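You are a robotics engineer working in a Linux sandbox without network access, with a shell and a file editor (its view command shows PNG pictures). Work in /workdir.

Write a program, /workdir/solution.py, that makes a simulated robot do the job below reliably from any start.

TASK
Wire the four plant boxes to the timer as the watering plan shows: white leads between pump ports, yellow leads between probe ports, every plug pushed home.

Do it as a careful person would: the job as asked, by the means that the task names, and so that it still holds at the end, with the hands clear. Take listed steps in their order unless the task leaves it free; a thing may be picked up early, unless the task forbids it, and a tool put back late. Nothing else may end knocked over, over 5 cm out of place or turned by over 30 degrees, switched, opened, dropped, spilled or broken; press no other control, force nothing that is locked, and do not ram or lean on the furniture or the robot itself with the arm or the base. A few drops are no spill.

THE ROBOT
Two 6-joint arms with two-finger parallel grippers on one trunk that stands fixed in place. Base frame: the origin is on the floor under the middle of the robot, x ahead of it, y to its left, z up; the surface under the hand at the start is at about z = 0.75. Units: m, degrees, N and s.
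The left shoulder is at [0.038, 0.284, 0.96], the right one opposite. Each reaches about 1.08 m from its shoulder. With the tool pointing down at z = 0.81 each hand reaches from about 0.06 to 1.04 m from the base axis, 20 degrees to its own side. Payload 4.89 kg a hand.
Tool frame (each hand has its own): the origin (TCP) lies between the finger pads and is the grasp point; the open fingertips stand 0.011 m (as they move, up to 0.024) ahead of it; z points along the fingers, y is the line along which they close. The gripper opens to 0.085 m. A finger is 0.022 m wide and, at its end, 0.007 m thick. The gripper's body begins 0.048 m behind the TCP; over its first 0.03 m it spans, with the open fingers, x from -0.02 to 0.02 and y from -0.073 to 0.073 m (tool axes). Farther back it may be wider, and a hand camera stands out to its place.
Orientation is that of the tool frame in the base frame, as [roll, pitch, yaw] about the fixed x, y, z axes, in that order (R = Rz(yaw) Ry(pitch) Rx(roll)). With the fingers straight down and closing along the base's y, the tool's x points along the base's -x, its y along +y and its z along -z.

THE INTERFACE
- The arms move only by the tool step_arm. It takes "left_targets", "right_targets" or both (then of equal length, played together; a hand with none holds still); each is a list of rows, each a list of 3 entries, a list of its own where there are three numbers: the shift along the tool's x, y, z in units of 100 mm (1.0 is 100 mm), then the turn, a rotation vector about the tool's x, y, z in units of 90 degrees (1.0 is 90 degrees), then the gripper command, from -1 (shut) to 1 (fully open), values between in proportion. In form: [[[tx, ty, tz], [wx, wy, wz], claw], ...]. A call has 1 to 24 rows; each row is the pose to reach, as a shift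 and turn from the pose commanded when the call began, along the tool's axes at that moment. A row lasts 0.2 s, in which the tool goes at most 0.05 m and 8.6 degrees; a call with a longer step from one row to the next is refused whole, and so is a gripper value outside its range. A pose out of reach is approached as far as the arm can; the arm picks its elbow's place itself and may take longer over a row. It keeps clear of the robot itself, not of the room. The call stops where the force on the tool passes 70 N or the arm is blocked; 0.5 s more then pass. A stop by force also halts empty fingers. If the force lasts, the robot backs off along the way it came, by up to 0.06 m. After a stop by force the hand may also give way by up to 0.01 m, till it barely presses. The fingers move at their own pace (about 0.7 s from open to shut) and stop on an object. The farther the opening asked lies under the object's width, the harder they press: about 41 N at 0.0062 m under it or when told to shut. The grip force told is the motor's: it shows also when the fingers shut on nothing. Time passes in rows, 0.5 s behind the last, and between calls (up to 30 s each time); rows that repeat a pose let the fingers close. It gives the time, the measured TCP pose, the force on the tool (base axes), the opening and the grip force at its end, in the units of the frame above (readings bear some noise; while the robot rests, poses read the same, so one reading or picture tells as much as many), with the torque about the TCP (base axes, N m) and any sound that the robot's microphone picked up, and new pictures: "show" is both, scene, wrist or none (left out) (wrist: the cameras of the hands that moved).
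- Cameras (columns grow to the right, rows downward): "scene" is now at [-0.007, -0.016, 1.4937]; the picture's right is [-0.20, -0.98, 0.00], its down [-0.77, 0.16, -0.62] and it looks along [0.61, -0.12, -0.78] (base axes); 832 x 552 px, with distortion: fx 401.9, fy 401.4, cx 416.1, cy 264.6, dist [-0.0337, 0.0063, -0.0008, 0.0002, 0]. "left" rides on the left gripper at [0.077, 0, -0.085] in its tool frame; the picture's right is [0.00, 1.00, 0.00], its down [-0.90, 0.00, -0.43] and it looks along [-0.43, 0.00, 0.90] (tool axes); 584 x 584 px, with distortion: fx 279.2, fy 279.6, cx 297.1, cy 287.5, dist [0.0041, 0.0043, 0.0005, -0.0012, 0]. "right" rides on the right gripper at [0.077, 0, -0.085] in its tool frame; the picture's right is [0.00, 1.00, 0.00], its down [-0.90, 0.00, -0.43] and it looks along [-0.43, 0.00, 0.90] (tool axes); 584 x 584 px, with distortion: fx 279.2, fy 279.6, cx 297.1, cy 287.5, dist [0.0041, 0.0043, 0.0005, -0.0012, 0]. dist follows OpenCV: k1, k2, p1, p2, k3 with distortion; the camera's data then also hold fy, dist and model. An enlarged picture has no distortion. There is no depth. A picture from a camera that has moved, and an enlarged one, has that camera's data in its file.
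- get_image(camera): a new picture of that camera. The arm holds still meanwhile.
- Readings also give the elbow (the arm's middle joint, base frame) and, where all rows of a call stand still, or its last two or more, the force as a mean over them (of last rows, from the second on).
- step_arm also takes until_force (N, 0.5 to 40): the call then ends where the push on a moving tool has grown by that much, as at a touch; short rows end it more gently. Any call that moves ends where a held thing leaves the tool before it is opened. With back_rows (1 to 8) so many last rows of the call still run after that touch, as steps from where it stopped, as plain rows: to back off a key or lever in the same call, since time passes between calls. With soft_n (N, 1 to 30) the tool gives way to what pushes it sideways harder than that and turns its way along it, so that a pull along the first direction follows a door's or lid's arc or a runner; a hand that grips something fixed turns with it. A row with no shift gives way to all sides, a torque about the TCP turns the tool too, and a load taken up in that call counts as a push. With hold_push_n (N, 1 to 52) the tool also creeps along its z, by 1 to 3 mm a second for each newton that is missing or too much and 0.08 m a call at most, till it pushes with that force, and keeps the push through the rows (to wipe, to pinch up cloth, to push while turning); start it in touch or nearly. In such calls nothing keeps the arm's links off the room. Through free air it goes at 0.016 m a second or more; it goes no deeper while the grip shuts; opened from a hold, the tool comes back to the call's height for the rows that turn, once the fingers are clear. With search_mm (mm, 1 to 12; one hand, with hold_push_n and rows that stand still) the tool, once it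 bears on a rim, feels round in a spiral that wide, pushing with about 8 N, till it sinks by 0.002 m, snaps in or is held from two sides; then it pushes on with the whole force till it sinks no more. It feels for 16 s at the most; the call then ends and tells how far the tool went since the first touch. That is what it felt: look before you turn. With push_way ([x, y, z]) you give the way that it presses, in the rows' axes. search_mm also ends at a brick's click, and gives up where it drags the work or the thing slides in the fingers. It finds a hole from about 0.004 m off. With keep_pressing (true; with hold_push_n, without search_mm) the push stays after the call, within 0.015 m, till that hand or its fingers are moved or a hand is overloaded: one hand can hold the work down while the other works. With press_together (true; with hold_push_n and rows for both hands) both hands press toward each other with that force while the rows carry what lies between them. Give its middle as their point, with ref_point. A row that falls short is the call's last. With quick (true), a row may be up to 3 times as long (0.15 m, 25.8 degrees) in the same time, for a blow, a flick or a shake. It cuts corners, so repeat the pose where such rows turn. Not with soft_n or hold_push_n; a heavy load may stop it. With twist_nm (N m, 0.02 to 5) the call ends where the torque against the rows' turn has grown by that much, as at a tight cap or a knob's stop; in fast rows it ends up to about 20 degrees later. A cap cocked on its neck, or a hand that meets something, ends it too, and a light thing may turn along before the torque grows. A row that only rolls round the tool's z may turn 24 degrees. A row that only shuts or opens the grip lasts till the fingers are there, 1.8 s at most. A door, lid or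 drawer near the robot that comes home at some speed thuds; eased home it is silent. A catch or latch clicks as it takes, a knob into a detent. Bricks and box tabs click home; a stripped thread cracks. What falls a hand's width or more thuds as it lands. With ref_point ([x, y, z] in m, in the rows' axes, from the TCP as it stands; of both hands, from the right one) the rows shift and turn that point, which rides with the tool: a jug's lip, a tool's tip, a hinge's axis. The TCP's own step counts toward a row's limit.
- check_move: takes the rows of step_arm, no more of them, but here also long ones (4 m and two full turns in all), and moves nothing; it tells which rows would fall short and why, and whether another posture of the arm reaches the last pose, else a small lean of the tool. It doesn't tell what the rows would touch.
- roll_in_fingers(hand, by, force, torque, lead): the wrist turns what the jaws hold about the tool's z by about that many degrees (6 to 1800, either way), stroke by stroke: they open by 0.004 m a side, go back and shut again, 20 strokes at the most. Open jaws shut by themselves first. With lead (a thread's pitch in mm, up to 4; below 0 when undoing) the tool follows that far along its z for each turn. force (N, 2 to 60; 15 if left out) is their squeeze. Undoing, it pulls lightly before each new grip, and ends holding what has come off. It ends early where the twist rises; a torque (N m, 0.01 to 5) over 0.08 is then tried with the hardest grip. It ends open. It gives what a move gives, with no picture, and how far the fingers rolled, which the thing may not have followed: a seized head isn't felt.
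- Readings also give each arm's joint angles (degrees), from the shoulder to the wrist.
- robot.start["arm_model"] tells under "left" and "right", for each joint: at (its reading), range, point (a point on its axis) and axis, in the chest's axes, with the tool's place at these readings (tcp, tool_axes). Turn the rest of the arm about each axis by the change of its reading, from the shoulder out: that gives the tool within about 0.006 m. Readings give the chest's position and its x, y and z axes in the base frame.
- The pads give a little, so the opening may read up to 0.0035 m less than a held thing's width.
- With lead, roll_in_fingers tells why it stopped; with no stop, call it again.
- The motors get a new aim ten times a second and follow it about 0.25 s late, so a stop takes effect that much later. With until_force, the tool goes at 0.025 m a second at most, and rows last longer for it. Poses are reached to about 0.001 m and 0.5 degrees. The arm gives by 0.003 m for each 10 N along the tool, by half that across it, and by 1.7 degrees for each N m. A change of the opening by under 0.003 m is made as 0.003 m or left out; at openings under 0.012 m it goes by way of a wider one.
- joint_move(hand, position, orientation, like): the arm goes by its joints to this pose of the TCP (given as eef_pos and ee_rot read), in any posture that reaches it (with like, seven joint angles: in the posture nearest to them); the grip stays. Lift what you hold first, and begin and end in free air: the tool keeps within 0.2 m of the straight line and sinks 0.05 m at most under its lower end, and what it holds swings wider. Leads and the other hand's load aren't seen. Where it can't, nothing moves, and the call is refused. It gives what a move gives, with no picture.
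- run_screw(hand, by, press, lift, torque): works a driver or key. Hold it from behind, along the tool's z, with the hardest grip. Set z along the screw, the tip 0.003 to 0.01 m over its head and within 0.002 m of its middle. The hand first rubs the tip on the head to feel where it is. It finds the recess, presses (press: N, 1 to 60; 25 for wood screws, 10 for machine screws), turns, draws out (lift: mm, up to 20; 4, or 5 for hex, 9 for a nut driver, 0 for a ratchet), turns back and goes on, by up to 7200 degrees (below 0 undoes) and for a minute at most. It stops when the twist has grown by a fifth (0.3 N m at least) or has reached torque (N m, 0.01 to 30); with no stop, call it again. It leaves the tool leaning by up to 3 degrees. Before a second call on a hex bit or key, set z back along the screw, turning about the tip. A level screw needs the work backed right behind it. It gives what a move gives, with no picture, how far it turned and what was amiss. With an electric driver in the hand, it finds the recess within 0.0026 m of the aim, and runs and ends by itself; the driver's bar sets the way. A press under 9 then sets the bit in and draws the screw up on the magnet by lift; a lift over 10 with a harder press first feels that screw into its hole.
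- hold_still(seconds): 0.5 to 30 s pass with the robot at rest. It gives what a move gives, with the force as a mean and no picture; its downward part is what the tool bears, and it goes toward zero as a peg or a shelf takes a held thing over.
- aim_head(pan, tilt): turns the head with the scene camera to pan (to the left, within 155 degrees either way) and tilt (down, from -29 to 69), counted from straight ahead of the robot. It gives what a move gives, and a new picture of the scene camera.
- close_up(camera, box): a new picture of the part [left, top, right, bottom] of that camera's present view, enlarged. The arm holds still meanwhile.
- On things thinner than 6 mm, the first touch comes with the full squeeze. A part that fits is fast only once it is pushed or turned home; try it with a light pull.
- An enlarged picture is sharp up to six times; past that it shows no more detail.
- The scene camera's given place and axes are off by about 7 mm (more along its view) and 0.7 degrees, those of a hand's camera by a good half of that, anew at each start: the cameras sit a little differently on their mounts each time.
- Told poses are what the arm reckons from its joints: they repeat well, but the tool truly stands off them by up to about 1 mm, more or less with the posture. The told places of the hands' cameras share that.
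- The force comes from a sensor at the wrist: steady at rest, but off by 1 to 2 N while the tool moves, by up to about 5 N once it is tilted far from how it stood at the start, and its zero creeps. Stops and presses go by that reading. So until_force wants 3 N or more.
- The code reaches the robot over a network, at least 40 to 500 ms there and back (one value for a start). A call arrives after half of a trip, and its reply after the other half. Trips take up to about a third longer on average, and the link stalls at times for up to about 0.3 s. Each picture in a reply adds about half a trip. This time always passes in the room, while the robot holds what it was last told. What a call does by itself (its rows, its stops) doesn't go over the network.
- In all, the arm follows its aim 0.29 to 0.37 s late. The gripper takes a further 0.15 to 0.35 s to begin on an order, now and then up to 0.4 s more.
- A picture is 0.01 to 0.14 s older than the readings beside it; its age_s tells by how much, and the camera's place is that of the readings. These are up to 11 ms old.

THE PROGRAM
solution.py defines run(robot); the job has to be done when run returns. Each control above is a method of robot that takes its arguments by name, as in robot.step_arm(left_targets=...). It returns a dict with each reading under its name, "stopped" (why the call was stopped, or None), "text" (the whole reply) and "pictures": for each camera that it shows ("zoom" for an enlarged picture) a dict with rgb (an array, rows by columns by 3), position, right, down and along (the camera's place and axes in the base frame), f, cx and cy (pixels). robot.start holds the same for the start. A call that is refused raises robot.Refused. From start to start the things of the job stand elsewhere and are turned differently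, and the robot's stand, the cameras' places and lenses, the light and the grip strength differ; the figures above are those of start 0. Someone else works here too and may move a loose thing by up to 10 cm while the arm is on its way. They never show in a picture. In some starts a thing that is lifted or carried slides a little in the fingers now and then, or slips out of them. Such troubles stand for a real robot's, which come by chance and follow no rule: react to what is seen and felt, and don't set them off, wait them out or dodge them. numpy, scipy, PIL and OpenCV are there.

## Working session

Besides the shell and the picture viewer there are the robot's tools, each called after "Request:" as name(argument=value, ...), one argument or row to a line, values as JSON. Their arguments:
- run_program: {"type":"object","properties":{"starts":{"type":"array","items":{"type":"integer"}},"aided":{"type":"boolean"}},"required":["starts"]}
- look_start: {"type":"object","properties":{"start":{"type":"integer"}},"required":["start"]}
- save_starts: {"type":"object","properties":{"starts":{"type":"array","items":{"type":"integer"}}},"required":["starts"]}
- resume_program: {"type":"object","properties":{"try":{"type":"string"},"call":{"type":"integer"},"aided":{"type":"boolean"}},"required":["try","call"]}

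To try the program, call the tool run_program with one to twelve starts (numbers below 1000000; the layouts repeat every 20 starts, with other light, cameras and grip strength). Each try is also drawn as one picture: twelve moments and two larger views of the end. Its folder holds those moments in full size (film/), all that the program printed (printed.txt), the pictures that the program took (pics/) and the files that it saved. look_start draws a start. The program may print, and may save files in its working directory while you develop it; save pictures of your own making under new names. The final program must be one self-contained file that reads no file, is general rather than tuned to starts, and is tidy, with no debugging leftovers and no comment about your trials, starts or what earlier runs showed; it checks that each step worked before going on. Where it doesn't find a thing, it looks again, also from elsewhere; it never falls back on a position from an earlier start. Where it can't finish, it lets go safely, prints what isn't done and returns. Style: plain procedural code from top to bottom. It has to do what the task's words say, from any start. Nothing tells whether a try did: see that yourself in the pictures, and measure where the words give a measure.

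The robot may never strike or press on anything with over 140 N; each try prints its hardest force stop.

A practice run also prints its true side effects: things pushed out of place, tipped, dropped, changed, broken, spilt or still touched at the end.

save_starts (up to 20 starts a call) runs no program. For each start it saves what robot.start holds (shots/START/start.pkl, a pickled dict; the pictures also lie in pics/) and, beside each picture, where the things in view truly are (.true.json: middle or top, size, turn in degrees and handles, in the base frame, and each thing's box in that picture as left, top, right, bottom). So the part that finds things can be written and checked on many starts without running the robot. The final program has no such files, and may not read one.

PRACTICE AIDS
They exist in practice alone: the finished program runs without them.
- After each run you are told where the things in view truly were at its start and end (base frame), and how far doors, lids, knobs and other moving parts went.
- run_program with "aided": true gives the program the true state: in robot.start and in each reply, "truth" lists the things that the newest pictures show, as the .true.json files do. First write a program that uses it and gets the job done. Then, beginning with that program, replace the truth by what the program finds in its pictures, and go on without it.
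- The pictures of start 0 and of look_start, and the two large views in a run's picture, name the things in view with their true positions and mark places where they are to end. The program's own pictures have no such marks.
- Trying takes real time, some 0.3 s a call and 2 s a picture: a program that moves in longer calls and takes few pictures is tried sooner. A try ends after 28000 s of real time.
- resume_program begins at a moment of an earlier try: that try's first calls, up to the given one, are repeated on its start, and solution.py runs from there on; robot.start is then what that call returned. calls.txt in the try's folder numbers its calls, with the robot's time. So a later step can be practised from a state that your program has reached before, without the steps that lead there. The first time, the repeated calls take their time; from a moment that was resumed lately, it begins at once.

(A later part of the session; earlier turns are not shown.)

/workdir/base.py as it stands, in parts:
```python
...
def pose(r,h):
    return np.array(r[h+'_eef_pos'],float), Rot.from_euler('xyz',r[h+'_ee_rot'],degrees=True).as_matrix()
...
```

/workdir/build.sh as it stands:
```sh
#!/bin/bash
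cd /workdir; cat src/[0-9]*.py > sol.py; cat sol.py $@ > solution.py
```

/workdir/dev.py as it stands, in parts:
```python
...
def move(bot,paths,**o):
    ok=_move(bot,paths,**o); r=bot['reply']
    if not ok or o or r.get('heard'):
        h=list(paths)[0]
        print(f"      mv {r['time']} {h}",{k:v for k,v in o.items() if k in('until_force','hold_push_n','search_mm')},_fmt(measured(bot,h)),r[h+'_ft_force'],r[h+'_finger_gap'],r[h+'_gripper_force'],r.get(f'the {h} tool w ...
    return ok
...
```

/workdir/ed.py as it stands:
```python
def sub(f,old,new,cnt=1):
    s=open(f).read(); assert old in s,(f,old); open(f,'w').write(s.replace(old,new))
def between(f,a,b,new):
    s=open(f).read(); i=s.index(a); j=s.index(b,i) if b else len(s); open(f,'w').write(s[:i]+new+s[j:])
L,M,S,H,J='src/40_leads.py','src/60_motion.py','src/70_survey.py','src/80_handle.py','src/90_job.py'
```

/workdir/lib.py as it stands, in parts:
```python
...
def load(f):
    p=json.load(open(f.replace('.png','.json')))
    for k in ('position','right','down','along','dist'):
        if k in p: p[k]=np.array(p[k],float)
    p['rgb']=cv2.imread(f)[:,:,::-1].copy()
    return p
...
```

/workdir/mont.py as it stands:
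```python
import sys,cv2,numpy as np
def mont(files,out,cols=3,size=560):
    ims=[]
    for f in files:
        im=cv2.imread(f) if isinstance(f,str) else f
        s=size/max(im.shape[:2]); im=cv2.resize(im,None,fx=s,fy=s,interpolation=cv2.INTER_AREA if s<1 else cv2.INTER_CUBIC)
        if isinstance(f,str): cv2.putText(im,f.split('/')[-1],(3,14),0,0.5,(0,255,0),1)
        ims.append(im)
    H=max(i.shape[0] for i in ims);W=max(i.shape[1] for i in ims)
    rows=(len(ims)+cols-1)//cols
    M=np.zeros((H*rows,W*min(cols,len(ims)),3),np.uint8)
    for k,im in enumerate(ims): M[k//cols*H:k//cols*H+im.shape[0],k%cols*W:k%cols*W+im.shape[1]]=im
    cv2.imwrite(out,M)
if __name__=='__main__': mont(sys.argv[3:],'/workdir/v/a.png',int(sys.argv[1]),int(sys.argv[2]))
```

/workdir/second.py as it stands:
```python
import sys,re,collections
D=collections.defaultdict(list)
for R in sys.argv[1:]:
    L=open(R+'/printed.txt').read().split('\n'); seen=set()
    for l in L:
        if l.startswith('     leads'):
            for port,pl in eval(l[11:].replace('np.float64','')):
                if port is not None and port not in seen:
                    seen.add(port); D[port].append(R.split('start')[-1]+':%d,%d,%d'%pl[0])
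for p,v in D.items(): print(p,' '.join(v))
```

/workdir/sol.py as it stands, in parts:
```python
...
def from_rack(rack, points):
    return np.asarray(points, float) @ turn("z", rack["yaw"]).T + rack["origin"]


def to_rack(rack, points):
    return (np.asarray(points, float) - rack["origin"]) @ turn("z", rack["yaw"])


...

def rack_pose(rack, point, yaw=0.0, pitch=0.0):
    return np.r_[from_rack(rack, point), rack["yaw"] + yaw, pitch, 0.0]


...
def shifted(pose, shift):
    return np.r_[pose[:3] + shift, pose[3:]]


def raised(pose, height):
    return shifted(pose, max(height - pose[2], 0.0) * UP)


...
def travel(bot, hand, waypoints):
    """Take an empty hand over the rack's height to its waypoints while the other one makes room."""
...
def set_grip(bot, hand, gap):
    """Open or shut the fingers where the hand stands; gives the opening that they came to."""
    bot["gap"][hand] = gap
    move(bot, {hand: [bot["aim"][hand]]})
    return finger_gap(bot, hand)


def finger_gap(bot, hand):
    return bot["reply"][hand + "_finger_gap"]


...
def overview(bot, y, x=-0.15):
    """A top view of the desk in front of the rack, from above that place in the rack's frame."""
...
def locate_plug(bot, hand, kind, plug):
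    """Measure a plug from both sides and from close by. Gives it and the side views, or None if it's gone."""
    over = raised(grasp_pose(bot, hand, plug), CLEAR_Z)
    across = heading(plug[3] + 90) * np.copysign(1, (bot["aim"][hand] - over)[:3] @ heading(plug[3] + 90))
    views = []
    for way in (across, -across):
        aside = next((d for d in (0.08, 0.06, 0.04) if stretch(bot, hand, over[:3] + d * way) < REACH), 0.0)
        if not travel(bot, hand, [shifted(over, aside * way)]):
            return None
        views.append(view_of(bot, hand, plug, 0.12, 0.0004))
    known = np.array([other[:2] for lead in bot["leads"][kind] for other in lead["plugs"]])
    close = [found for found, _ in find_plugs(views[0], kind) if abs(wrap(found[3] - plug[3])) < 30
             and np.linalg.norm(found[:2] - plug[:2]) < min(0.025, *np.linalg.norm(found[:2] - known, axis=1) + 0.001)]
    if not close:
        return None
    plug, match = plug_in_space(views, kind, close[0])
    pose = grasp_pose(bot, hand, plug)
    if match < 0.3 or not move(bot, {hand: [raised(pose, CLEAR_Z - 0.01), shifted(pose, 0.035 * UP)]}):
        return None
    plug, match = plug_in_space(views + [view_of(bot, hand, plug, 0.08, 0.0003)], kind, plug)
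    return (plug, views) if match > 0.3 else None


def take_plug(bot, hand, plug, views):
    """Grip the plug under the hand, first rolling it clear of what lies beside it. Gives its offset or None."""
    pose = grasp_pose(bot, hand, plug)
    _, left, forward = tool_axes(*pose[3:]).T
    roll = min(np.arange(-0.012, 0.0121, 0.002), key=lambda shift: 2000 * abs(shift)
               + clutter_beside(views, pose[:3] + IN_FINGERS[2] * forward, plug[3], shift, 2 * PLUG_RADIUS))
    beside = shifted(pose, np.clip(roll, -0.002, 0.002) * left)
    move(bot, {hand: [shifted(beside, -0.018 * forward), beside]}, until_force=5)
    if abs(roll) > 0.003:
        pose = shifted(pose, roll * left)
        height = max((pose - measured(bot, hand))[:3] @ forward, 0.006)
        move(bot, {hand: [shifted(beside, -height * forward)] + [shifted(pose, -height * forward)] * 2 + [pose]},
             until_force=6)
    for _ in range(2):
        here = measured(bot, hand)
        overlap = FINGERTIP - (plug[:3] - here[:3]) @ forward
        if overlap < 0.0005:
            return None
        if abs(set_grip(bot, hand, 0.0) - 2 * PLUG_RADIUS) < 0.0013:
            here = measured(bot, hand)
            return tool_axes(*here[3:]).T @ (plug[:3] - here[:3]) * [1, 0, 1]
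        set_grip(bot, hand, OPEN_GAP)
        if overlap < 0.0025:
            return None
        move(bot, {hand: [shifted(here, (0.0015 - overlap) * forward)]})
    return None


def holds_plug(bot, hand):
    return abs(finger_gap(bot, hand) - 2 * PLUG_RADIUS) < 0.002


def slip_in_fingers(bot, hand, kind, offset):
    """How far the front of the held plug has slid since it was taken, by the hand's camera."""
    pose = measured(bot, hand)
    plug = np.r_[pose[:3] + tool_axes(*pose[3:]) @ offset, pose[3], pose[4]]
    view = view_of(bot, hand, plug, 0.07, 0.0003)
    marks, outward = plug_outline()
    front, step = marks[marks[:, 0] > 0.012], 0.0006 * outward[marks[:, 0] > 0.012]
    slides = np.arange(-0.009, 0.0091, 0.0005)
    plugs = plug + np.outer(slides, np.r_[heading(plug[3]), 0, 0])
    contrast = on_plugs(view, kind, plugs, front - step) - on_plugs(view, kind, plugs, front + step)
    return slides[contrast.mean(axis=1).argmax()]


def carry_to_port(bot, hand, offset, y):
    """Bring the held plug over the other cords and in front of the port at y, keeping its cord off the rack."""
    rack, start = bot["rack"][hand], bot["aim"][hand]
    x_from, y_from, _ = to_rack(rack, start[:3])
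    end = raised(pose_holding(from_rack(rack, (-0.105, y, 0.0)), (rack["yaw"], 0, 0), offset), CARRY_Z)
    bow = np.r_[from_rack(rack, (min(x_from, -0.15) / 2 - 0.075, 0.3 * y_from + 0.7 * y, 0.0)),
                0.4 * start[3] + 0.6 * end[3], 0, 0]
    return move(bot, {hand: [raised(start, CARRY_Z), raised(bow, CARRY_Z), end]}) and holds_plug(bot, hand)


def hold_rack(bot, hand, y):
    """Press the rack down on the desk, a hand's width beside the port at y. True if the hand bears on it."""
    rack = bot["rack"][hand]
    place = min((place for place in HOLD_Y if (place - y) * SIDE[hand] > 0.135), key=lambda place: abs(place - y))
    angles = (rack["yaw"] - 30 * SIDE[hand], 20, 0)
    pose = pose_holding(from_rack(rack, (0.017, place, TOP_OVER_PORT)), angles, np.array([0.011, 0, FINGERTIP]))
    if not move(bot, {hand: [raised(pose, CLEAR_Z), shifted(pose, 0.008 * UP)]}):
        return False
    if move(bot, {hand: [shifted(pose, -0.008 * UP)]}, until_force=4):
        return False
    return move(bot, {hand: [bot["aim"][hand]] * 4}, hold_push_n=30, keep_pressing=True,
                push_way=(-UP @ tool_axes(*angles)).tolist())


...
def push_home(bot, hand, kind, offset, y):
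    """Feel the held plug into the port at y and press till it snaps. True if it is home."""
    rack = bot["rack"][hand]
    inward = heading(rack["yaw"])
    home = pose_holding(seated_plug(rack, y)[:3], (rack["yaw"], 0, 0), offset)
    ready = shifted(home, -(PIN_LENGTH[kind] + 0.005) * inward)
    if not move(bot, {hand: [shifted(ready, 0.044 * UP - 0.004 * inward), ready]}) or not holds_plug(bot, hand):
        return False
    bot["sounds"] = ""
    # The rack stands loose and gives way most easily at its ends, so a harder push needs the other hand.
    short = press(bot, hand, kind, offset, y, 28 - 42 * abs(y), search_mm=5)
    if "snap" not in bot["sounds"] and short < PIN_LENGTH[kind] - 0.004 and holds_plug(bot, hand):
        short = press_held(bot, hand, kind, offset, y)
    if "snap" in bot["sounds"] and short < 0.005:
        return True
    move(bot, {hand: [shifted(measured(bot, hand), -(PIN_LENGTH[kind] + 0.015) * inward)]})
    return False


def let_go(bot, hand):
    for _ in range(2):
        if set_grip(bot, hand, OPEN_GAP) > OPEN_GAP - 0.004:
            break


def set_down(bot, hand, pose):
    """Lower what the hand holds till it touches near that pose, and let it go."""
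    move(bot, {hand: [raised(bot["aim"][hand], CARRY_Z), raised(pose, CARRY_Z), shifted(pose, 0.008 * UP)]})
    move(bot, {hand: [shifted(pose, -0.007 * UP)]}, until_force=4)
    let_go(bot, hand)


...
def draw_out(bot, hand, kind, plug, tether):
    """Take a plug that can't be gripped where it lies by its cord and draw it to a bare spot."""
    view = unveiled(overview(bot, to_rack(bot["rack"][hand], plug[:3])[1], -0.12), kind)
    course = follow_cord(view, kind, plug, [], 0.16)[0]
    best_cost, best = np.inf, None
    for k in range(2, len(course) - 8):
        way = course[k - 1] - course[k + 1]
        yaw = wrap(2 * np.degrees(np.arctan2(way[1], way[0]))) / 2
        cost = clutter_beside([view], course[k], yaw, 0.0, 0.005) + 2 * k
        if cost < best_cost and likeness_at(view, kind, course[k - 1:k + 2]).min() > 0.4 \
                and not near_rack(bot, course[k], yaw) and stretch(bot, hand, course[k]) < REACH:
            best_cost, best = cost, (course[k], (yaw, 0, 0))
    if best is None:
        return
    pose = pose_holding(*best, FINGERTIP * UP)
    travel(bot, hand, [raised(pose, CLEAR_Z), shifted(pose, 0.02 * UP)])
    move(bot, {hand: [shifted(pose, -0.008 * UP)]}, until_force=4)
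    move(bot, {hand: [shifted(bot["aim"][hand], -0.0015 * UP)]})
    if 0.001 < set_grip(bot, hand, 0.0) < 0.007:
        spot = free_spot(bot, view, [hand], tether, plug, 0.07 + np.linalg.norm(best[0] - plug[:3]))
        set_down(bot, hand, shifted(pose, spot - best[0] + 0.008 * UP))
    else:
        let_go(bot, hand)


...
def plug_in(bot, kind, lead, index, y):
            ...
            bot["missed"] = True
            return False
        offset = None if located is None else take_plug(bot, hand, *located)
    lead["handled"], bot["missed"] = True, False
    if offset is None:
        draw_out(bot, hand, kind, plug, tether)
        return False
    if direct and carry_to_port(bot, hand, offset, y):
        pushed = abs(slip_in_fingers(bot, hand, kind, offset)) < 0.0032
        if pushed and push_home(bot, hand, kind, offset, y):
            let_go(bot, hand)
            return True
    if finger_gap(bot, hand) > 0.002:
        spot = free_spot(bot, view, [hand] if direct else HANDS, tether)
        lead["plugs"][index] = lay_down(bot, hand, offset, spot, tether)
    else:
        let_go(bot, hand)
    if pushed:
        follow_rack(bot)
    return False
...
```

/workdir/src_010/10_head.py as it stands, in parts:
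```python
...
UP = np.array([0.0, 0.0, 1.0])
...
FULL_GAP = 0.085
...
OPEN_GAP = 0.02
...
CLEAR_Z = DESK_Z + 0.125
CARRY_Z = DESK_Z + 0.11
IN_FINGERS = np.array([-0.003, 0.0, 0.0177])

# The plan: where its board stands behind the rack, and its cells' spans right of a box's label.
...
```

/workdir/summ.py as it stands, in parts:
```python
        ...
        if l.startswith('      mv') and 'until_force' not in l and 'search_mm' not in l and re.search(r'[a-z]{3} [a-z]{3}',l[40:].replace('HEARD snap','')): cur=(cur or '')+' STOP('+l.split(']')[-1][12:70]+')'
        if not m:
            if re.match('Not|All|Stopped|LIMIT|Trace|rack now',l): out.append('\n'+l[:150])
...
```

View /workdir/v/a.png

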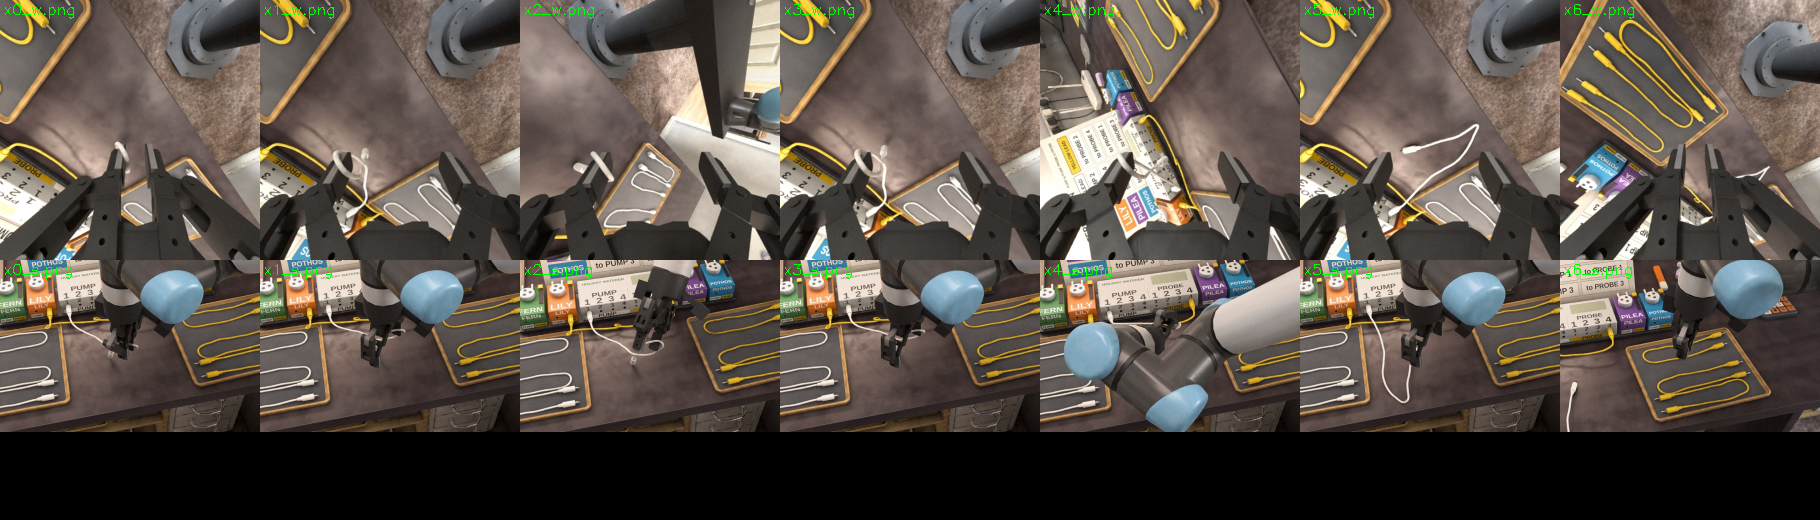

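```bash
cd /workdir && python3 - <<'EOF'
from ed import *
sub('src/10_head.py','IN_FINGERS =','TUG = 6\nIN_FINGERS =')
sub(M,'def rack_pose(','''def creep(bot, hand, waypoints, force=TUG):
    """Go slowly, and stop where the hand meets something or a cord tugs at it. True if it got there."""
    return move(bot, {hand: waypoints}, until_force=force)


def rack_pose(''')
sub(M,'def finger_gap(','''def withdraw(bot, hand, target):
    """Take an empty hand from among the cords to target, shedding a cord that has caught on a finger."""
    above = raised(bot["aim"][hand], CLEAR_Z)
    for lean in (35, 45, 45):
        if creep(bot, hand, [above, target]):
            return True
        slack = raised(np.r_[0.7 * bot["aim"][hand][:3] + 0.3 * above[:3], above[3], 0, 0], CLEAR_Z + 0.02)
        creep(bot, hand, [slack], 2 * TUG)
        set_grip(bot, hand, FULL_GAP)
        for roll in (lean, -lean, 0):
            creep(bot, hand, [np.r_[bot["aim"][hand][:5], roll]], 2 * TUG)
        set_grip(bot, hand, OPEN_GAP)
    return False


def finger_gap(''')
sub(H,'''    if match < 0.3 or not move(bot, {hand: [raised(pose, CLEAR_Z - 0.01), shifted(pose, 0.035 * UP)]}):
        return None
''','''    if match < 0.3 or not move(bot, {hand: [raised(pose, CARRY_Z)]}):
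        return None
    creep(bot, hand, [shifted(pose, 0.035 * UP)])
''')
sub(H,'move(bot, {hand: [shifted(beside, -0.018 * forward), beside]}, until_force=5)','creep(bot, hand, [shifted(beside, -0.018 * forward), beside], 5)')
sub(H,'''move(bot, {hand: [shifted(beside, -height * forward)] + [shifted(pose, -height * forward)] * 2 + [pose]},
             until_force=6)''','''creep(bot, hand, [shifted(beside, -height * forward)] + [shifted(pose, -height * forward)] * 2 + [pose])''')
between(H,'def slip_in_fingers','def carry_to_port','')
sub(H,'return move(bot, {hand: [raised(start, CARRY_Z), raised(bow, CARRY_Z), end]}) and','return creep(bot, hand, [raised(start, CARRY_Z), raised(bow, CARRY_Z), end]) and')
sub(H,'''    if not move(bot, {hand: [raised(pose, CLEAR_Z), shifted(pose, 0.008 * UP)]}):
        return False
    if move(bot, {hand: [shifted(pose, -0.008 * UP)]}, until_force=4):
        return False
''','''    if not move(bot, {hand: [raised(pose, CLEAR_Z)]}) or creep(bot, hand, [shifted(pose, -0.008 * UP)], 4):
        return False
''')
sub(H,'if not move(bot, {hand: [shifted(ready, 0.044 * UP - 0.004 * inward), ready]}) or not holds_plug(bot, hand):','if not creep(bot, hand, [shifted(ready, 0.044 * UP - 0.004 * inward), ready], 2 * TUG) or not holds_plug(bot, hand):')
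sub(H,'''    move(bot, {hand: [raised(bot["aim"][hand], CARRY_Z), raised(pose, CARRY_Z), shifted(pose, 0.008 * UP)]})
    move(bot, {hand: [shifted(pose, -0.007 * UP)]}, until_force=4)
''','''    creep(bot, hand, [raised(bot["aim"][hand], CARRY_Z), raised(pose, CARRY_Z)])
    creep(bot, hand, [shifted(bot["aim"][hand], (pose[2] - 0.007 - bot["aim"][hand][2]) * UP)], 4)
''')
sub(H,'''    travel(bot, hand, [raised(pose, CLEAR_Z), shifted(pose, 0.02 * UP)])
    move(bot, {hand: [shifted(pose, -0.008 * UP)]}, until_force=4)
''','''    travel(bot, hand, [raised(pose, CLEAR_Z)])
    creep(bot, hand, [shifted(pose, -0.008 * UP)], 4)
''')
sub(H,'''    travel(bot, hand, [raised(pose, CLEAR_Z), shifted(pose, 0.02 * UP)])
    move(bot, {hand: [pose]}, until_force=5)
''','''    travel(bot, hand, [raised(pose, CLEAR_Z)])
    creep(bot, hand, [pose], 5)
''')
sub(J,'''        pushed = abs(slip_in_fingers(bot, hand, kind, offset)) < 0.0032
        if pushed and push_home(bot, hand, kind, offset, y):
            let_go(bot, hand)
''','''        pushed = True
        if push_home(bot, hand, kind, offset, y):
            let_go(bot, hand)
            withdraw(bot, hand, rack_pose(bot["rack"][hand], (-0.08, y, 0.2)))
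''')
EOF
cat > var.py <<'EOF'

# ---- variants
_V={}
def choose_step(bot, kind, ports, attempt):
    rack = bot["rack"]["left"]
    for lead in bot["leads"][kind]:
        if lead["port"] in ports:
            return lead, 0, ports[1 - ports.index(lead["port"])]
    if ports[0]*ports[1]>0:
        overview(bot,0.1); overview(bot,-0.1); raise TimeoutError
    v=_V['v']
    spare = [lead for lead in bot["leads"][kind] if lead["port"] is None and any(lead["seen"])]
    middle = from_rack(rack, (0, 0, 0))
    lead = min(spare, key=lambda lead: sum(np.linalg.norm(plug[:3] - middle) for plug in lead["plugs"]))
    places = to_rack(rack, np.array(lead["plugs"])[:, :3])
    first = places[:, 0].argmax() if v[1]=='rack' else places[:,0].argmin()
    return lead, first, (min if v[0]=='near' else max)(ports, key=lambda y: abs(y - places[1 - first, 1]))
_connect=connect
def connect(bot,kind,ports):
    if 'v' not in _V:
        p=np.array(bot['robot'].start['left_eef_pos']); k=min(_T,key=lambda k:np.linalg.norm(p-_T[k][0])); _V['v']=_T[k][1]; print('VARIANT',k,_V['v'])
        _V['i']=0
    order=[2,3,0,1,4] if _V['v'][2]=='outer' else [0,1,2,3,4]
    _,kind,ports=bot['links'][order[_V['i']]]; _V['i']+=1
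    _connect(bot,kind,ports)
def draw_out(bot,*a): raise TimeoutError
EOF
python3 - <<'EOF'
import pickle
V={0:('far','robot','inner'),2:('far','robot','outer'),3:('near','robot','inner'),5:('near','rack','outer'),6:('far','rack','inner'),8:('far','rack','outer'),10:('near','robot','outer')}
T={k:(list(pickle.load(open(f'shots/{k}/start.pkl','rb'))['left_eef_pos']),v) for k,v in V.items()}
open('vt.py','w').write(f'\n_T={T}\n')
print(T)
EOF
./build.sh var.py vt.py dev.py; python3 -c "import solution"
```

```text
{0: ([0.5626, 0.2032, 1.051], ('far', 'robot', 'inner')), 2: ([0.5215, 0.2054, 1.0945], ('far', 'robot', 'outer')), 3: ([0.6848, 0.3593, 1.0308], ('near', 'robot', 'inner')), 5: ([0.6338, 0.4298, 1.1075], ('near', 'rack', 'outer')), 6: ([0.6216, 0.3886, 1.1095], ('far', 'rack', 'inner')), 8: ([0.6242, 0.2454, 1.0899], ('far', 'rack', 'outer')), 10: ([0.5495, 0.4165, 1.0726], ('near', 'robot', 'outer'))}
```

Request:
run_program(
  starts=[0,2,3,5,6,8,10],
  aided=true,
)

```text
start 0: the program ran to its end; ended at 578 s after 203 calls; force stops 0; side effects: none; picture: runs/014_start0/film.png
truly, at the start (base frame, m): white pump lead middle [0.444, 0.157, 0.758]; white pump plug middle [0.425, 0.041, 0.761], turned 180.0 degrees; white pump plug middle [0.463, 0.041, 0.761], turned 180.0 degrees; white pump lead middle [0.496, 0.122, 0.758]; white pump plug middle [0.477, 0.239, 0.761], turned 0.0 degrees; white pump plug middle [0.515, 0.239, 0.761], turned 0.0 degrees; white pump lead middle [0.548, 0.157, 0.758]; white pump plug middle [0.529, 0.041, 0.761], turned 180.0 degrees; white pump plug middle [0.567, 0.041, 0.761], turned 180.0 degrees; white pump lead middle [0.6, 0.122, 0.758]; white pump plug middle [0.581, 0.238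, 0.761], turned 0.0 degrees; white pump plug middle [0.619, 0.238, 0.761], turned 0.0 degrees; yellow probe lead middle [0.444, -0.438, 0.758]; yellow probe plug middle [0.425, -0.319, 0.761], turned 0.0 degrees; yellow probe plug middle [0.463, -0.319, 0.761], turned 0.0 degrees; yellow probe lead middle [0.496, -0.403, 0.758]
truly, at the end (base frame, m): white pump lead middle [0.567, -0.229, 0.771]; white pump plug middle [0.657, -0.367, 0.786], turned -91.0 degrees; white pump plug middle [0.658, -0.095, 0.786], turned -90.0 degrees; white pump lead middle [0.496, 0.122, 0.758]; white pump plug middle [0.477, 0.239, 0.761], turned 0.0 degrees; white pump plug middle [0.515, 0.239, 0.761], turned 0.0 degrees; white pump lead middle [0.569, -0.165, 0.768]; white pump plug middle [0.657, -0.292, 0.786], turned -92.0 degrees; white pump plug middle [0.658, -0.035, 0.786], turned -89.0 degrees; white pump lead middle [0.6, 0.122, 0.758]; white pump plug middle [0.581, 0.238, 0.761], turned 0.0 degrees; white pump plug middle [0.619, 0.239, 0.761], turned 0.0 degrees; yellow probe lead middle [0.567, -0.05, 0.77]; yellow probe plug middle [0.66, 0.087, 0.786], turned -90.0 degrees; yellow probe plug middle [0.66, -0.185, 0.786], turned -90.0 degrees; yellow probe lead middle [0.496, -0.402, 0.758]

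start 2: the program ran to its end; ended at 270 s after 97 calls; force stops 0; side effects: none; picture: runs/014_start2/film.png
truly, at the start (base frame, m): white pump lead middle [0.45, 0.202, 0.758]; white pump plug middle [0.432, 0.086, 0.761], turned -179.0 degrees; white pump plug middle [0.47, 0.086, 0.761], turned -179.0 degrees; white pump lead middle [0.502, 0.168, 0.758]; white pump plug middle [0.482, 0.284, 0.761], turned 1.0 degrees; white pump plug middle [0.52, 0.284, 0.761], turned 1.0 degrees; white pump lead middle [0.554, 0.203, 0.758]; white pump plug middle [0.536, 0.087, 0.761], turned -179.0 degrees; white pump plug middle [0.574, 0.088, 0.761], turned -179.0 degrees; white pump lead middle [0.606, 0.169, 0.758]; white pump plug middle [0.586, 0.285, 0.761], turned 1.0 degrees; white pump plug middle [0.624, 0.286, 0.761], turned 1.0 degrees; yellow probe lead middle [0.441, -0.396, 0.758]; yellow probe plug middle [0.418, -0.278, 0.761], turned 1.0 degrees; yellow probe plug middle [0.457, -0.277, 0.761], turned 1.0 degrees; yellow probe lead middle [0.491, -0.36, 0.758]
truly, at the end (base frame, m): white pump lead middle [0.454, 0.202, 0.758]; white pump plug middle [0.436, 0.086, 0.761], turned 180.0 degrees; white pump plug middle [0.473, 0.087, 0.761], turned 179.0 degrees; white pump lead middle [0.507, 0.169, 0.757]; white pump plug middle [0.484, 0.285, 0.761], turned 2.0 degrees; white pump plug middle [0.522, 0.286, 0.761], turned 2.0 degrees; white pump lead middle [0.535, -0.186, 0.763]; white pump plug middle [0.657, -0.317, 0.786], turned -91.0 degrees; white pump plug middle [0.521, 0.009, 0.762], turned -2.0 degrees; white pump lead middle [0.611, 0.173, 0.757]; white pump plug middle [0.587, 0.289, 0.761], turned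 2.0 degrees; white pump plug middle [0.625, 0.29, 0.761], turned 2.0 degrees; yellow probe lead middle [0.441, -0.396, 0.758]; yellow probe plug middle [0.419, -0.278, 0.761], turned 1.0 degrees; yellow probe plug middle [0.457, -0.277, 0.761], turned 1.0 degrees; yellow probe lead middle [0.491, -0.36, 0.758]

start 3: the program ran to its end; ended at 682 s after 218 calls; force stops 0; side effects: none; picture: runs/014_start3/film.png
truly, at the start (base frame, m): white pump lead middle [0.494, 0.207, 0.758]; white pump plug middle [0.475, 0.091, 0.761], turned 180.0 degrees; white pump plug middle [0.513, 0.091, 0.761], turned 180.0 degrees; white pump lead middle [0.546, 0.172, 0.758]; white pump plug middle [0.527, 0.289, 0.761], turned 0.0 degrees; white pump plug middle [0.565, 0.288, 0.761], turned 0.0 degrees; white pump lead middle [0.598, 0.207, 0.758]; white pump plug middle [0.579, 0.091, 0.761], turned 180.0 degrees; white pump plug middle [0.617, 0.091, 0.761], turned 180.0 degrees; white pump lead middle [0.65, 0.172, 0.758]; white pump plug middle [0.631, 0.288, 0.761], turned 0.0 degrees; white pump plug middle [0.669, 0.288, 0.761], turned 0.0 degrees; yellow probe lead middle [0.494, -0.388, 0.758]; yellow probe plug middle [0.475, -0.269, 0.761], turned 0.0 degrees; yellow probe plug middle [0.513, -0.269, 0.761], turned 0.0 degrees; yellow probe lead middle [0.546, -0.353, 0.758]
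truly, at the end (base frame, m): white pump lead middle [0.621, -0.176, 0.774]; white pump plug middle [0.709, -0.045, 0.786], turned -90.0 degrees; white pump plug middle [0.707, -0.317, 0.786], turned -90.0 degrees; white pump lead middle [0.546, 0.172, 0.758]; white pump plug middle [0.527, 0.289, 0.761], turned 0.0 degrees; white pump plug middle [0.565, 0.288, 0.761], turned 0.0 degrees; white pump lead middle [0.64, -0.115, 0.777]; white pump plug middle [0.709, 0.015, 0.786], turned -89.0 degrees; white pump plug middle [0.707, -0.242, 0.786], turned -91.0 degrees; white pump lead middle [0.649, 0.17, 0.757]; white pump plug middle [0.631, 0.286, 0.761], turned -3.0 degrees; white pump plug middle [0.669, 0.287, 0.761], turned 1.0 degrees; yellow probe lead middle [0.626, 0.003, 0.776]; yellow probe plug middle [0.711, -0.135, 0.786], turned -91.0 degrees; yellow probe plug middle [0.713, 0.137, 0.786], turned -90.0 degrees; yellow probe lead middle [0.546, -0.353, 0.757]

start 5: the program ran to its end; ended at 425 s after 156 calls; force stops 0; side effects: wt tray pump is still touched; picture: runs/014_start5/film.png
truly, at the start (base frame, m): white pump lead middle [0.441, 0.37, 0.758]; white pump plug middle [0.411, 0.256, 0.761], turned 175.0 degrees; white pump plug middle [0.449, 0.253, 0.761], turned 175.0 degrees; white pump lead middle [0.489, 0.331, 0.758]; white pump plug middle [0.48, 0.448, 0.761], turned -5.0 degrees; white pump plug middle [0.518, 0.445, 0.761], turned -5.0 degrees; white pump lead middle [0.544, 0.361, 0.758]; white pump plug middle [0.515, 0.247, 0.761], turned 175.0 degrees; white pump plug middle [0.553, 0.244, 0.761], turned 175.0 degrees; white pump lead middle [0.593, 0.322, 0.758]; white pump plug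 middle [0.584, 0.439, 0.761], turned -5.0 degrees; white pump plug middle [0.622, 0.436, 0.761], turned -5.0 degrees; yellow probe lead middle [0.442, -0.244, 0.758]; yellow probe plug middle [0.418, -0.126, 0.761], turned 2.0 degrees; yellow probe plug middle [0.456, -0.125, 0.761], turned 2.0 degrees; yellow probe lead middle [0.492, -0.207, 0.758]
truly, at the end (base frame, m): white pump lead middle [0.55, 0.264, 0.768]; white pump plug middle [0.409, 0.231, 0.761], turned 132.0 degrees; white pump plug middle [0.657, 0.165, 0.786], turned -90.0 degrees; white pump lead middle [0.489, 0.33, 0.757]; white pump plug middle [0.48, 0.448, 0.761], turned -5.0 degrees; white pump plug middle [0.518, 0.445, 0.761], turned -5.0 degrees; white pump lead middle [0.613, -0.038, 0.775]; white pump plug middle [0.657, -0.167, 0.786], turned -90.0 degrees; white pump plug middle [0.657, 0.104, 0.786], turned -89.0 degrees; white pump lead middle [0.593, 0.322, 0.758]; white pump plug middle [0.584, 0.439, 0.761], turned -5.0 degrees; white pump plug middle [0.622, 0.436, 0.761], turned -5.0 degrees; yellow probe lead middle [0.565, 0.081, 0.767]; yellow probe plug middle [0.659, 0.212, 0.786], turned -90.0 degrees; yellow probe lead middle [0.493, -0.205, 0.758]; yellow probe plug middle [0.659, 0.287, 0.786], turned -90.0 degrees

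start 6: the program ran to its end; ended at 659 s after 210 calls; force stops 0; side effects: none; picture: runs/014_start6/film.png
truly, at the start (base frame, m): white pump lead middle [0.444, 0.307, 0.758]; white pump plug middle [0.425, 0.191, 0.761], turned 180.0 degrees; white pump plug middle [0.463, 0.191, 0.761], turned 180.0 degrees; white pump lead middle [0.496, 0.272, 0.758]; white pump plug middle [0.477, 0.389, 0.761], turned 0.0 degrees; white pump plug middle [0.515, 0.389, 0.761], turned 0.0 degrees; white pump lead middle [0.548, 0.307, 0.758]; white pump plug middle [0.529, 0.191, 0.761], turned 180.0 degrees; white pump plug middle [0.567, 0.191, 0.761], turned 180.0 degrees; white pump lead middle [0.6, 0.272, 0.758]; white pump plug middle [0.581, 0.388, 0.761], turned 0.0 degrees; white pump plug middle [0.619, 0.388, 0.761], turned 0.0 degrees; yellow probe lead middle [0.444, -0.288, 0.758]; yellow probe plug middle [0.425, -0.169, 0.761], turned 0.0 degrees; yellow probe plug middle [0.463, -0.169, 0.761], turned 0.0 degrees; yellow probe lead middle [0.496, -0.253, 0.758]
truly, at the end (base frame, m): white pump lead middle [0.588, -0.071, 0.773]; white pump plug middle [0.657, 0.055, 0.786], turned -90.0 degrees; white pump plug middle [0.657, -0.217, 0.786], turned -90.0 degrees; white pump lead middle [0.507, 0.256, 0.757]; white pump plug middle [0.476, 0.37, 0.761], turned 5.0 degrees; white pump plug middle [0.514, 0.374, 0.761], turned 6.0 degrees; white pump lead middle [0.57, -0.009, 0.767]; white pump plug middle [0.656, 0.114, 0.785], turned 92.0 degrees; white pump plug middle [0.657, -0.142, 0.785], turned -92.0 degrees; white pump lead middle [0.61, 0.267, 0.757]; white pump plug middle [0.579, 0.38, 0.761], turned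 5.0 degrees; white pump plug middle [0.617, 0.385, 0.761], turned 6.0 degrees; yellow probe lead middle [0.574, 0.091, 0.769]; yellow probe plug middle [0.659, -0.035, 0.786], turned -90.0 degrees; yellow probe plug middle [0.659, 0.237, 0.786], turned -90.0 degrees; yellow probe lead middle [0.506, -0.236, 0.758]

start 8: the program ran to its end; ended at 522 s after 183 calls; force stops 0; side effects: none; picture: runs/014_start8/film.png
truly, at the start (base frame, m): white pump lead middle [0.445, 0.219, 0.758]; white pump plug middle [0.421, 0.104, 0.761], turned 178.0 degrees; white pump plug middle [0.459, 0.102, 0.761], turned 178.0 degrees; white pump lead middle [0.496, 0.182, 0.758]; white pump plug middle [0.481, 0.299, 0.761], turned -2.0 degrees; white pump plug middle [0.519, 0.297, 0.761], turned -2.0 degrees; white pump lead middle [0.549, 0.215, 0.758]; white pump plug middle [0.525, 0.099, 0.761], turned 178.0 degrees; white pump plug middle [0.563, 0.098, 0.761], turned 178.0 degrees; white pump lead middle [0.6, 0.177, 0.758]; white pump plug middle [0.585, 0.294, 0.761], turned -2.0 degrees; white pump plug middle [0.623, 0.293, 0.761], turned -2.0 degrees; yellow probe lead middle [0.447, -0.395, 0.758]; yellow probe plug middle [0.424, -0.277, 0.761], turned 2.0 degrees; yellow probe plug middle [0.462, -0.276, 0.761], turned 2.0 degrees; yellow probe lead middle [0.497, -0.359, 0.758]
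truly, at the end (base frame, m): white pump lead middle [0.57, -0.105, 0.774]; white pump plug middle [0.657, 0.015, 0.786], turned -90.0 degrees; white pump plug middle [0.656, -0.242, 0.785], turned -90.0 degrees; white pump lead middle [0.496, 0.181, 0.758]; white pump plug middle [0.481, 0.298, 0.761], turned -2.0 degrees; white pump plug middle [0.519, 0.297, 0.761], turned -2.0 degrees; white pump lead middle [0.583, -0.177, 0.769]; white pump plug middle [0.657, -0.045, 0.786], turned -90.0 degrees; white pump plug middle [0.657, -0.317, 0.786], turned -90.0 degrees; white pump lead middle [0.6, 0.178, 0.758]; white pump plug middle [0.585, 0.294, 0.761], turned -2.0 degrees; white pump plug middle [0.623, 0.293, 0.761], turned -2.0 degrees; yellow probe lead middle [0.577, -0.071, 0.769]; yellow probe plug middle [0.659, -0.195, 0.786], turned -90.0 degrees; yellow probe plug middle [0.659, 0.062, 0.786], turned -90.0 degrees; yellow probe lead middle [0.498, -0.358, 0.758]

start 10: the program ran to its end; ended at 515 s after 180 calls; force stops 0; side effects: none; picture: runs/014_start10/film.png
truly, at the start (base frame, m): white pump lead middle [0.444, 0.307, 0.758]; white pump plug middle [0.425, 0.191, 0.761], turned 180.0 degrees; white pump plug middle [0.463, 0.191, 0.761], turned 180.0 degrees; white pump lead middle [0.496, 0.272, 0.758]; white pump plug middle [0.477, 0.389, 0.761], turned 0.0 degrees; white pump plug middle [0.515, 0.389, 0.761], turned 0.0 degrees; white pump lead middle [0.548, 0.307, 0.758]; white pump plug middle [0.529, 0.191, 0.761], turned 180.0 degrees; white pump plug middle [0.567, 0.191, 0.761], turned 180.0 degrees; white pump lead middle [0.6, 0.272, 0.758]; white pump plug middle [0.581, 0.388,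 0.761], turned 0.0 degrees; white pump plug middle [0.619, 0.388, 0.761], turned 0.0 degrees; yellow probe lead middle [0.441, -0.291, 0.758]; yellow probe plug middle [0.421, -0.173, 0.761], turned 0.0 degrees; yellow probe plug middle [0.459, -0.173, 0.761], turned 0.0 degrees; yellow probe lead middle [0.492, -0.256, 0.758]
truly, at the end (base frame, m): white pump lead middle [0.569, -0.009, 0.78]; white pump plug middle [0.657, 0.115, 0.786], turned -90.0 degrees; white pump plug middle [0.657, -0.142, 0.786], turned -90.0 degrees; white pump lead middle [0.496, 0.272, 0.758]; white pump plug middle [0.477, 0.389, 0.761], turned 0.0 degrees; white pump plug middle [0.515, 0.389, 0.761], turned 0.0 degrees; white pump lead middle [0.595, -0.072, 0.775]; white pump plug middle [0.657, 0.054, 0.786], turned -89.0 degrees; white pump plug middle [0.656, -0.216, 0.786], turned -93.0 degrees; white pump lead middle [0.6, 0.272, 0.758]; white pump plug middle [0.581, 0.389, 0.761], turned 0.0 degrees; white pump plug middle [0.619, 0.389, 0.761], turned 0.0 degrees; yellow probe lead middle [0.585, 0.031, 0.777]; yellow probe plug middle [0.659, -0.095, 0.786], turned -90.0 degrees; yellow probe plug middle [0.659, 0.162, 0.786], turned -90.0 degrees; yellow probe lead middle [0.492, -0.256, 0.758]
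```

```bash
cd /workdir && sed -i "s/        if not m:/        if l.startswith('      mv') and re.search(r\"until_force': (6|12)\",l) and 'touch' in l: cur=(cur or '')+' tug'\n        if not m:/" summ.py; for s in 0 2 3 5 6 8 10; do grep VARIANT runs/014_start$s/printed.txt; python3 summ.py runs/014_start$s | sed -n 2p; python3 second.py runs/014_start$s | tr '\n' ';'; echo; done; python3 mont.py 3 640 runs/014_start{0,2,3,5,6,8,10}/final.png
```

```text
VARIANT 0 ('far', 'robot', 'inner')
c21 pr 152a: L tug 21.7 ok | c39 pr -105b: R 17.5 ok | c56 pu -152a: R 18.1 ok | c74 pu 105b: R tug 20.3 hold NOPUSH lay X | c106 pu 105b: R 17.6 ok | c123 pr 227a: L 17.8 ok | c141 pr -45b: R 18.7 ok | c159 pu -227a: R 17.7 ok | c177 pu 45b: R 19.9 ok | 
0.152 0:-85,-160,-70;-0.152 0:-72,154,60;0.227 0:-124,-97,-80;-0.227 0:-130,84,77;
VARIANT 2 ('far', 'robot', 'outer')
c21 pr 227a: L 18.7 ok | c39 pr -45b: R 18.5 ok | c56 pu -227a: R 18.6 hold ok | 
0.227 2:-141,4,-65;-0.227 2:-160,146,99;
VARIANT 3 ('near', 'robot', 'inner')
c21 pr -105a: R 17.8 ok | c39 pr 152b: R 20.9 lay X | c57 pr 152b: L 18.1 ok | c74 pu 105a: L 18.5 ok | c92 pu -152b: R 20.6 NOPUSH lay X | c117 pu -152b: R 16.9 hold ok | c140 pr -45a: R 17.9 ok | c158 pr 227b: L 17.7 ok | c175 pu 45a: R 18.3 ok | c193 pu -227b: R 18.1 ok | 
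-0.105 3:-64,-169,-13;0.105 3:-64,166,10;-0.045 3:-138,-167,-58;0.045 3:-138,170,58;
VARIANT 5 ('near', 'rack', 'outer')
c21 pr -45a: L 17.8 ok | c39 pr 227b: L 18.2 ok | c56 pu 45a: L tug 18.3 ok | c74 pu -227b: R 17.4 ok | c91 pr -105a: R tug 20.0 ok | c109 pr 152b: L tug 18.7 ok | c127 pu 105a: L 18.1 ok | 
-0.045 5:-128,-174,-82;0.045 5:-139,169,87;-0.105 5:-253,-169,123;0.105 5:-260,171,-138;
VARIANT 6 ('far', 'rack', 'inner')
c21 pr 152a: L 18.7 ok | c39 pr -105b: R 17.8 ok | c57 pu -152a: R 18.0 ok | c75 pu 105b: L 18.0 ok | c92 pr 227a: L 18.1 ok | c110 pr -45b: R tug 20.1 ok | c128 pu -227a: R 18.2 hold ok | c152 pu 45b: L 17.8 hold NOPUSH lay X | c183 pu 45b: L 17.8 ok | 
0.152 6:-136,-161,-85;-0.152 6:-143,163,87;0.227 6:-211,-124,-109;-0.227 6:-200,138,103;
VARIANT 8 ('far', 'rack', 'outer')
c21 pr 227a: L tug 19.8 ok | c39 pr -45b: R 17.9 ok | c56 pu -227a: R 17.7 hold ok | c80 pu 45b: R 17.9 ok | c97 pr 152a: L tug 19.5 hold ok | c121 pr -105b: R 17.5 ok | c139 pu -152a: R tug 21.0 ok | c157 pu 105b: L 17.9 ok | 
0.227 8:-175,-117,-100;-0.227 8:-249,78,114;0.152 8:-237,-168,-113;-0.152 8:-241,172,116;
VARIANT 10 ('near', 'robot', 'outer')
c21 pr -45a: R 18.1 ok | c39 pr 227b: L tug 21.6 ok | c57 pu 45a: L 18.7 ok | c78 pu -227b: R 18.7 hold ok | c102 pr -105a: R 17.7 ok | c120 pr 152b: L 21.6 ok | c137 pu 105a: L tug 21.0 ok | c155 pu -152b: R 17.5 ok | 
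-0.045 10:-83,-159,-37;0.045 10:-80,156,32;-0.105 10:-92,-172,-13;0.105 10:-98,170,7;
```

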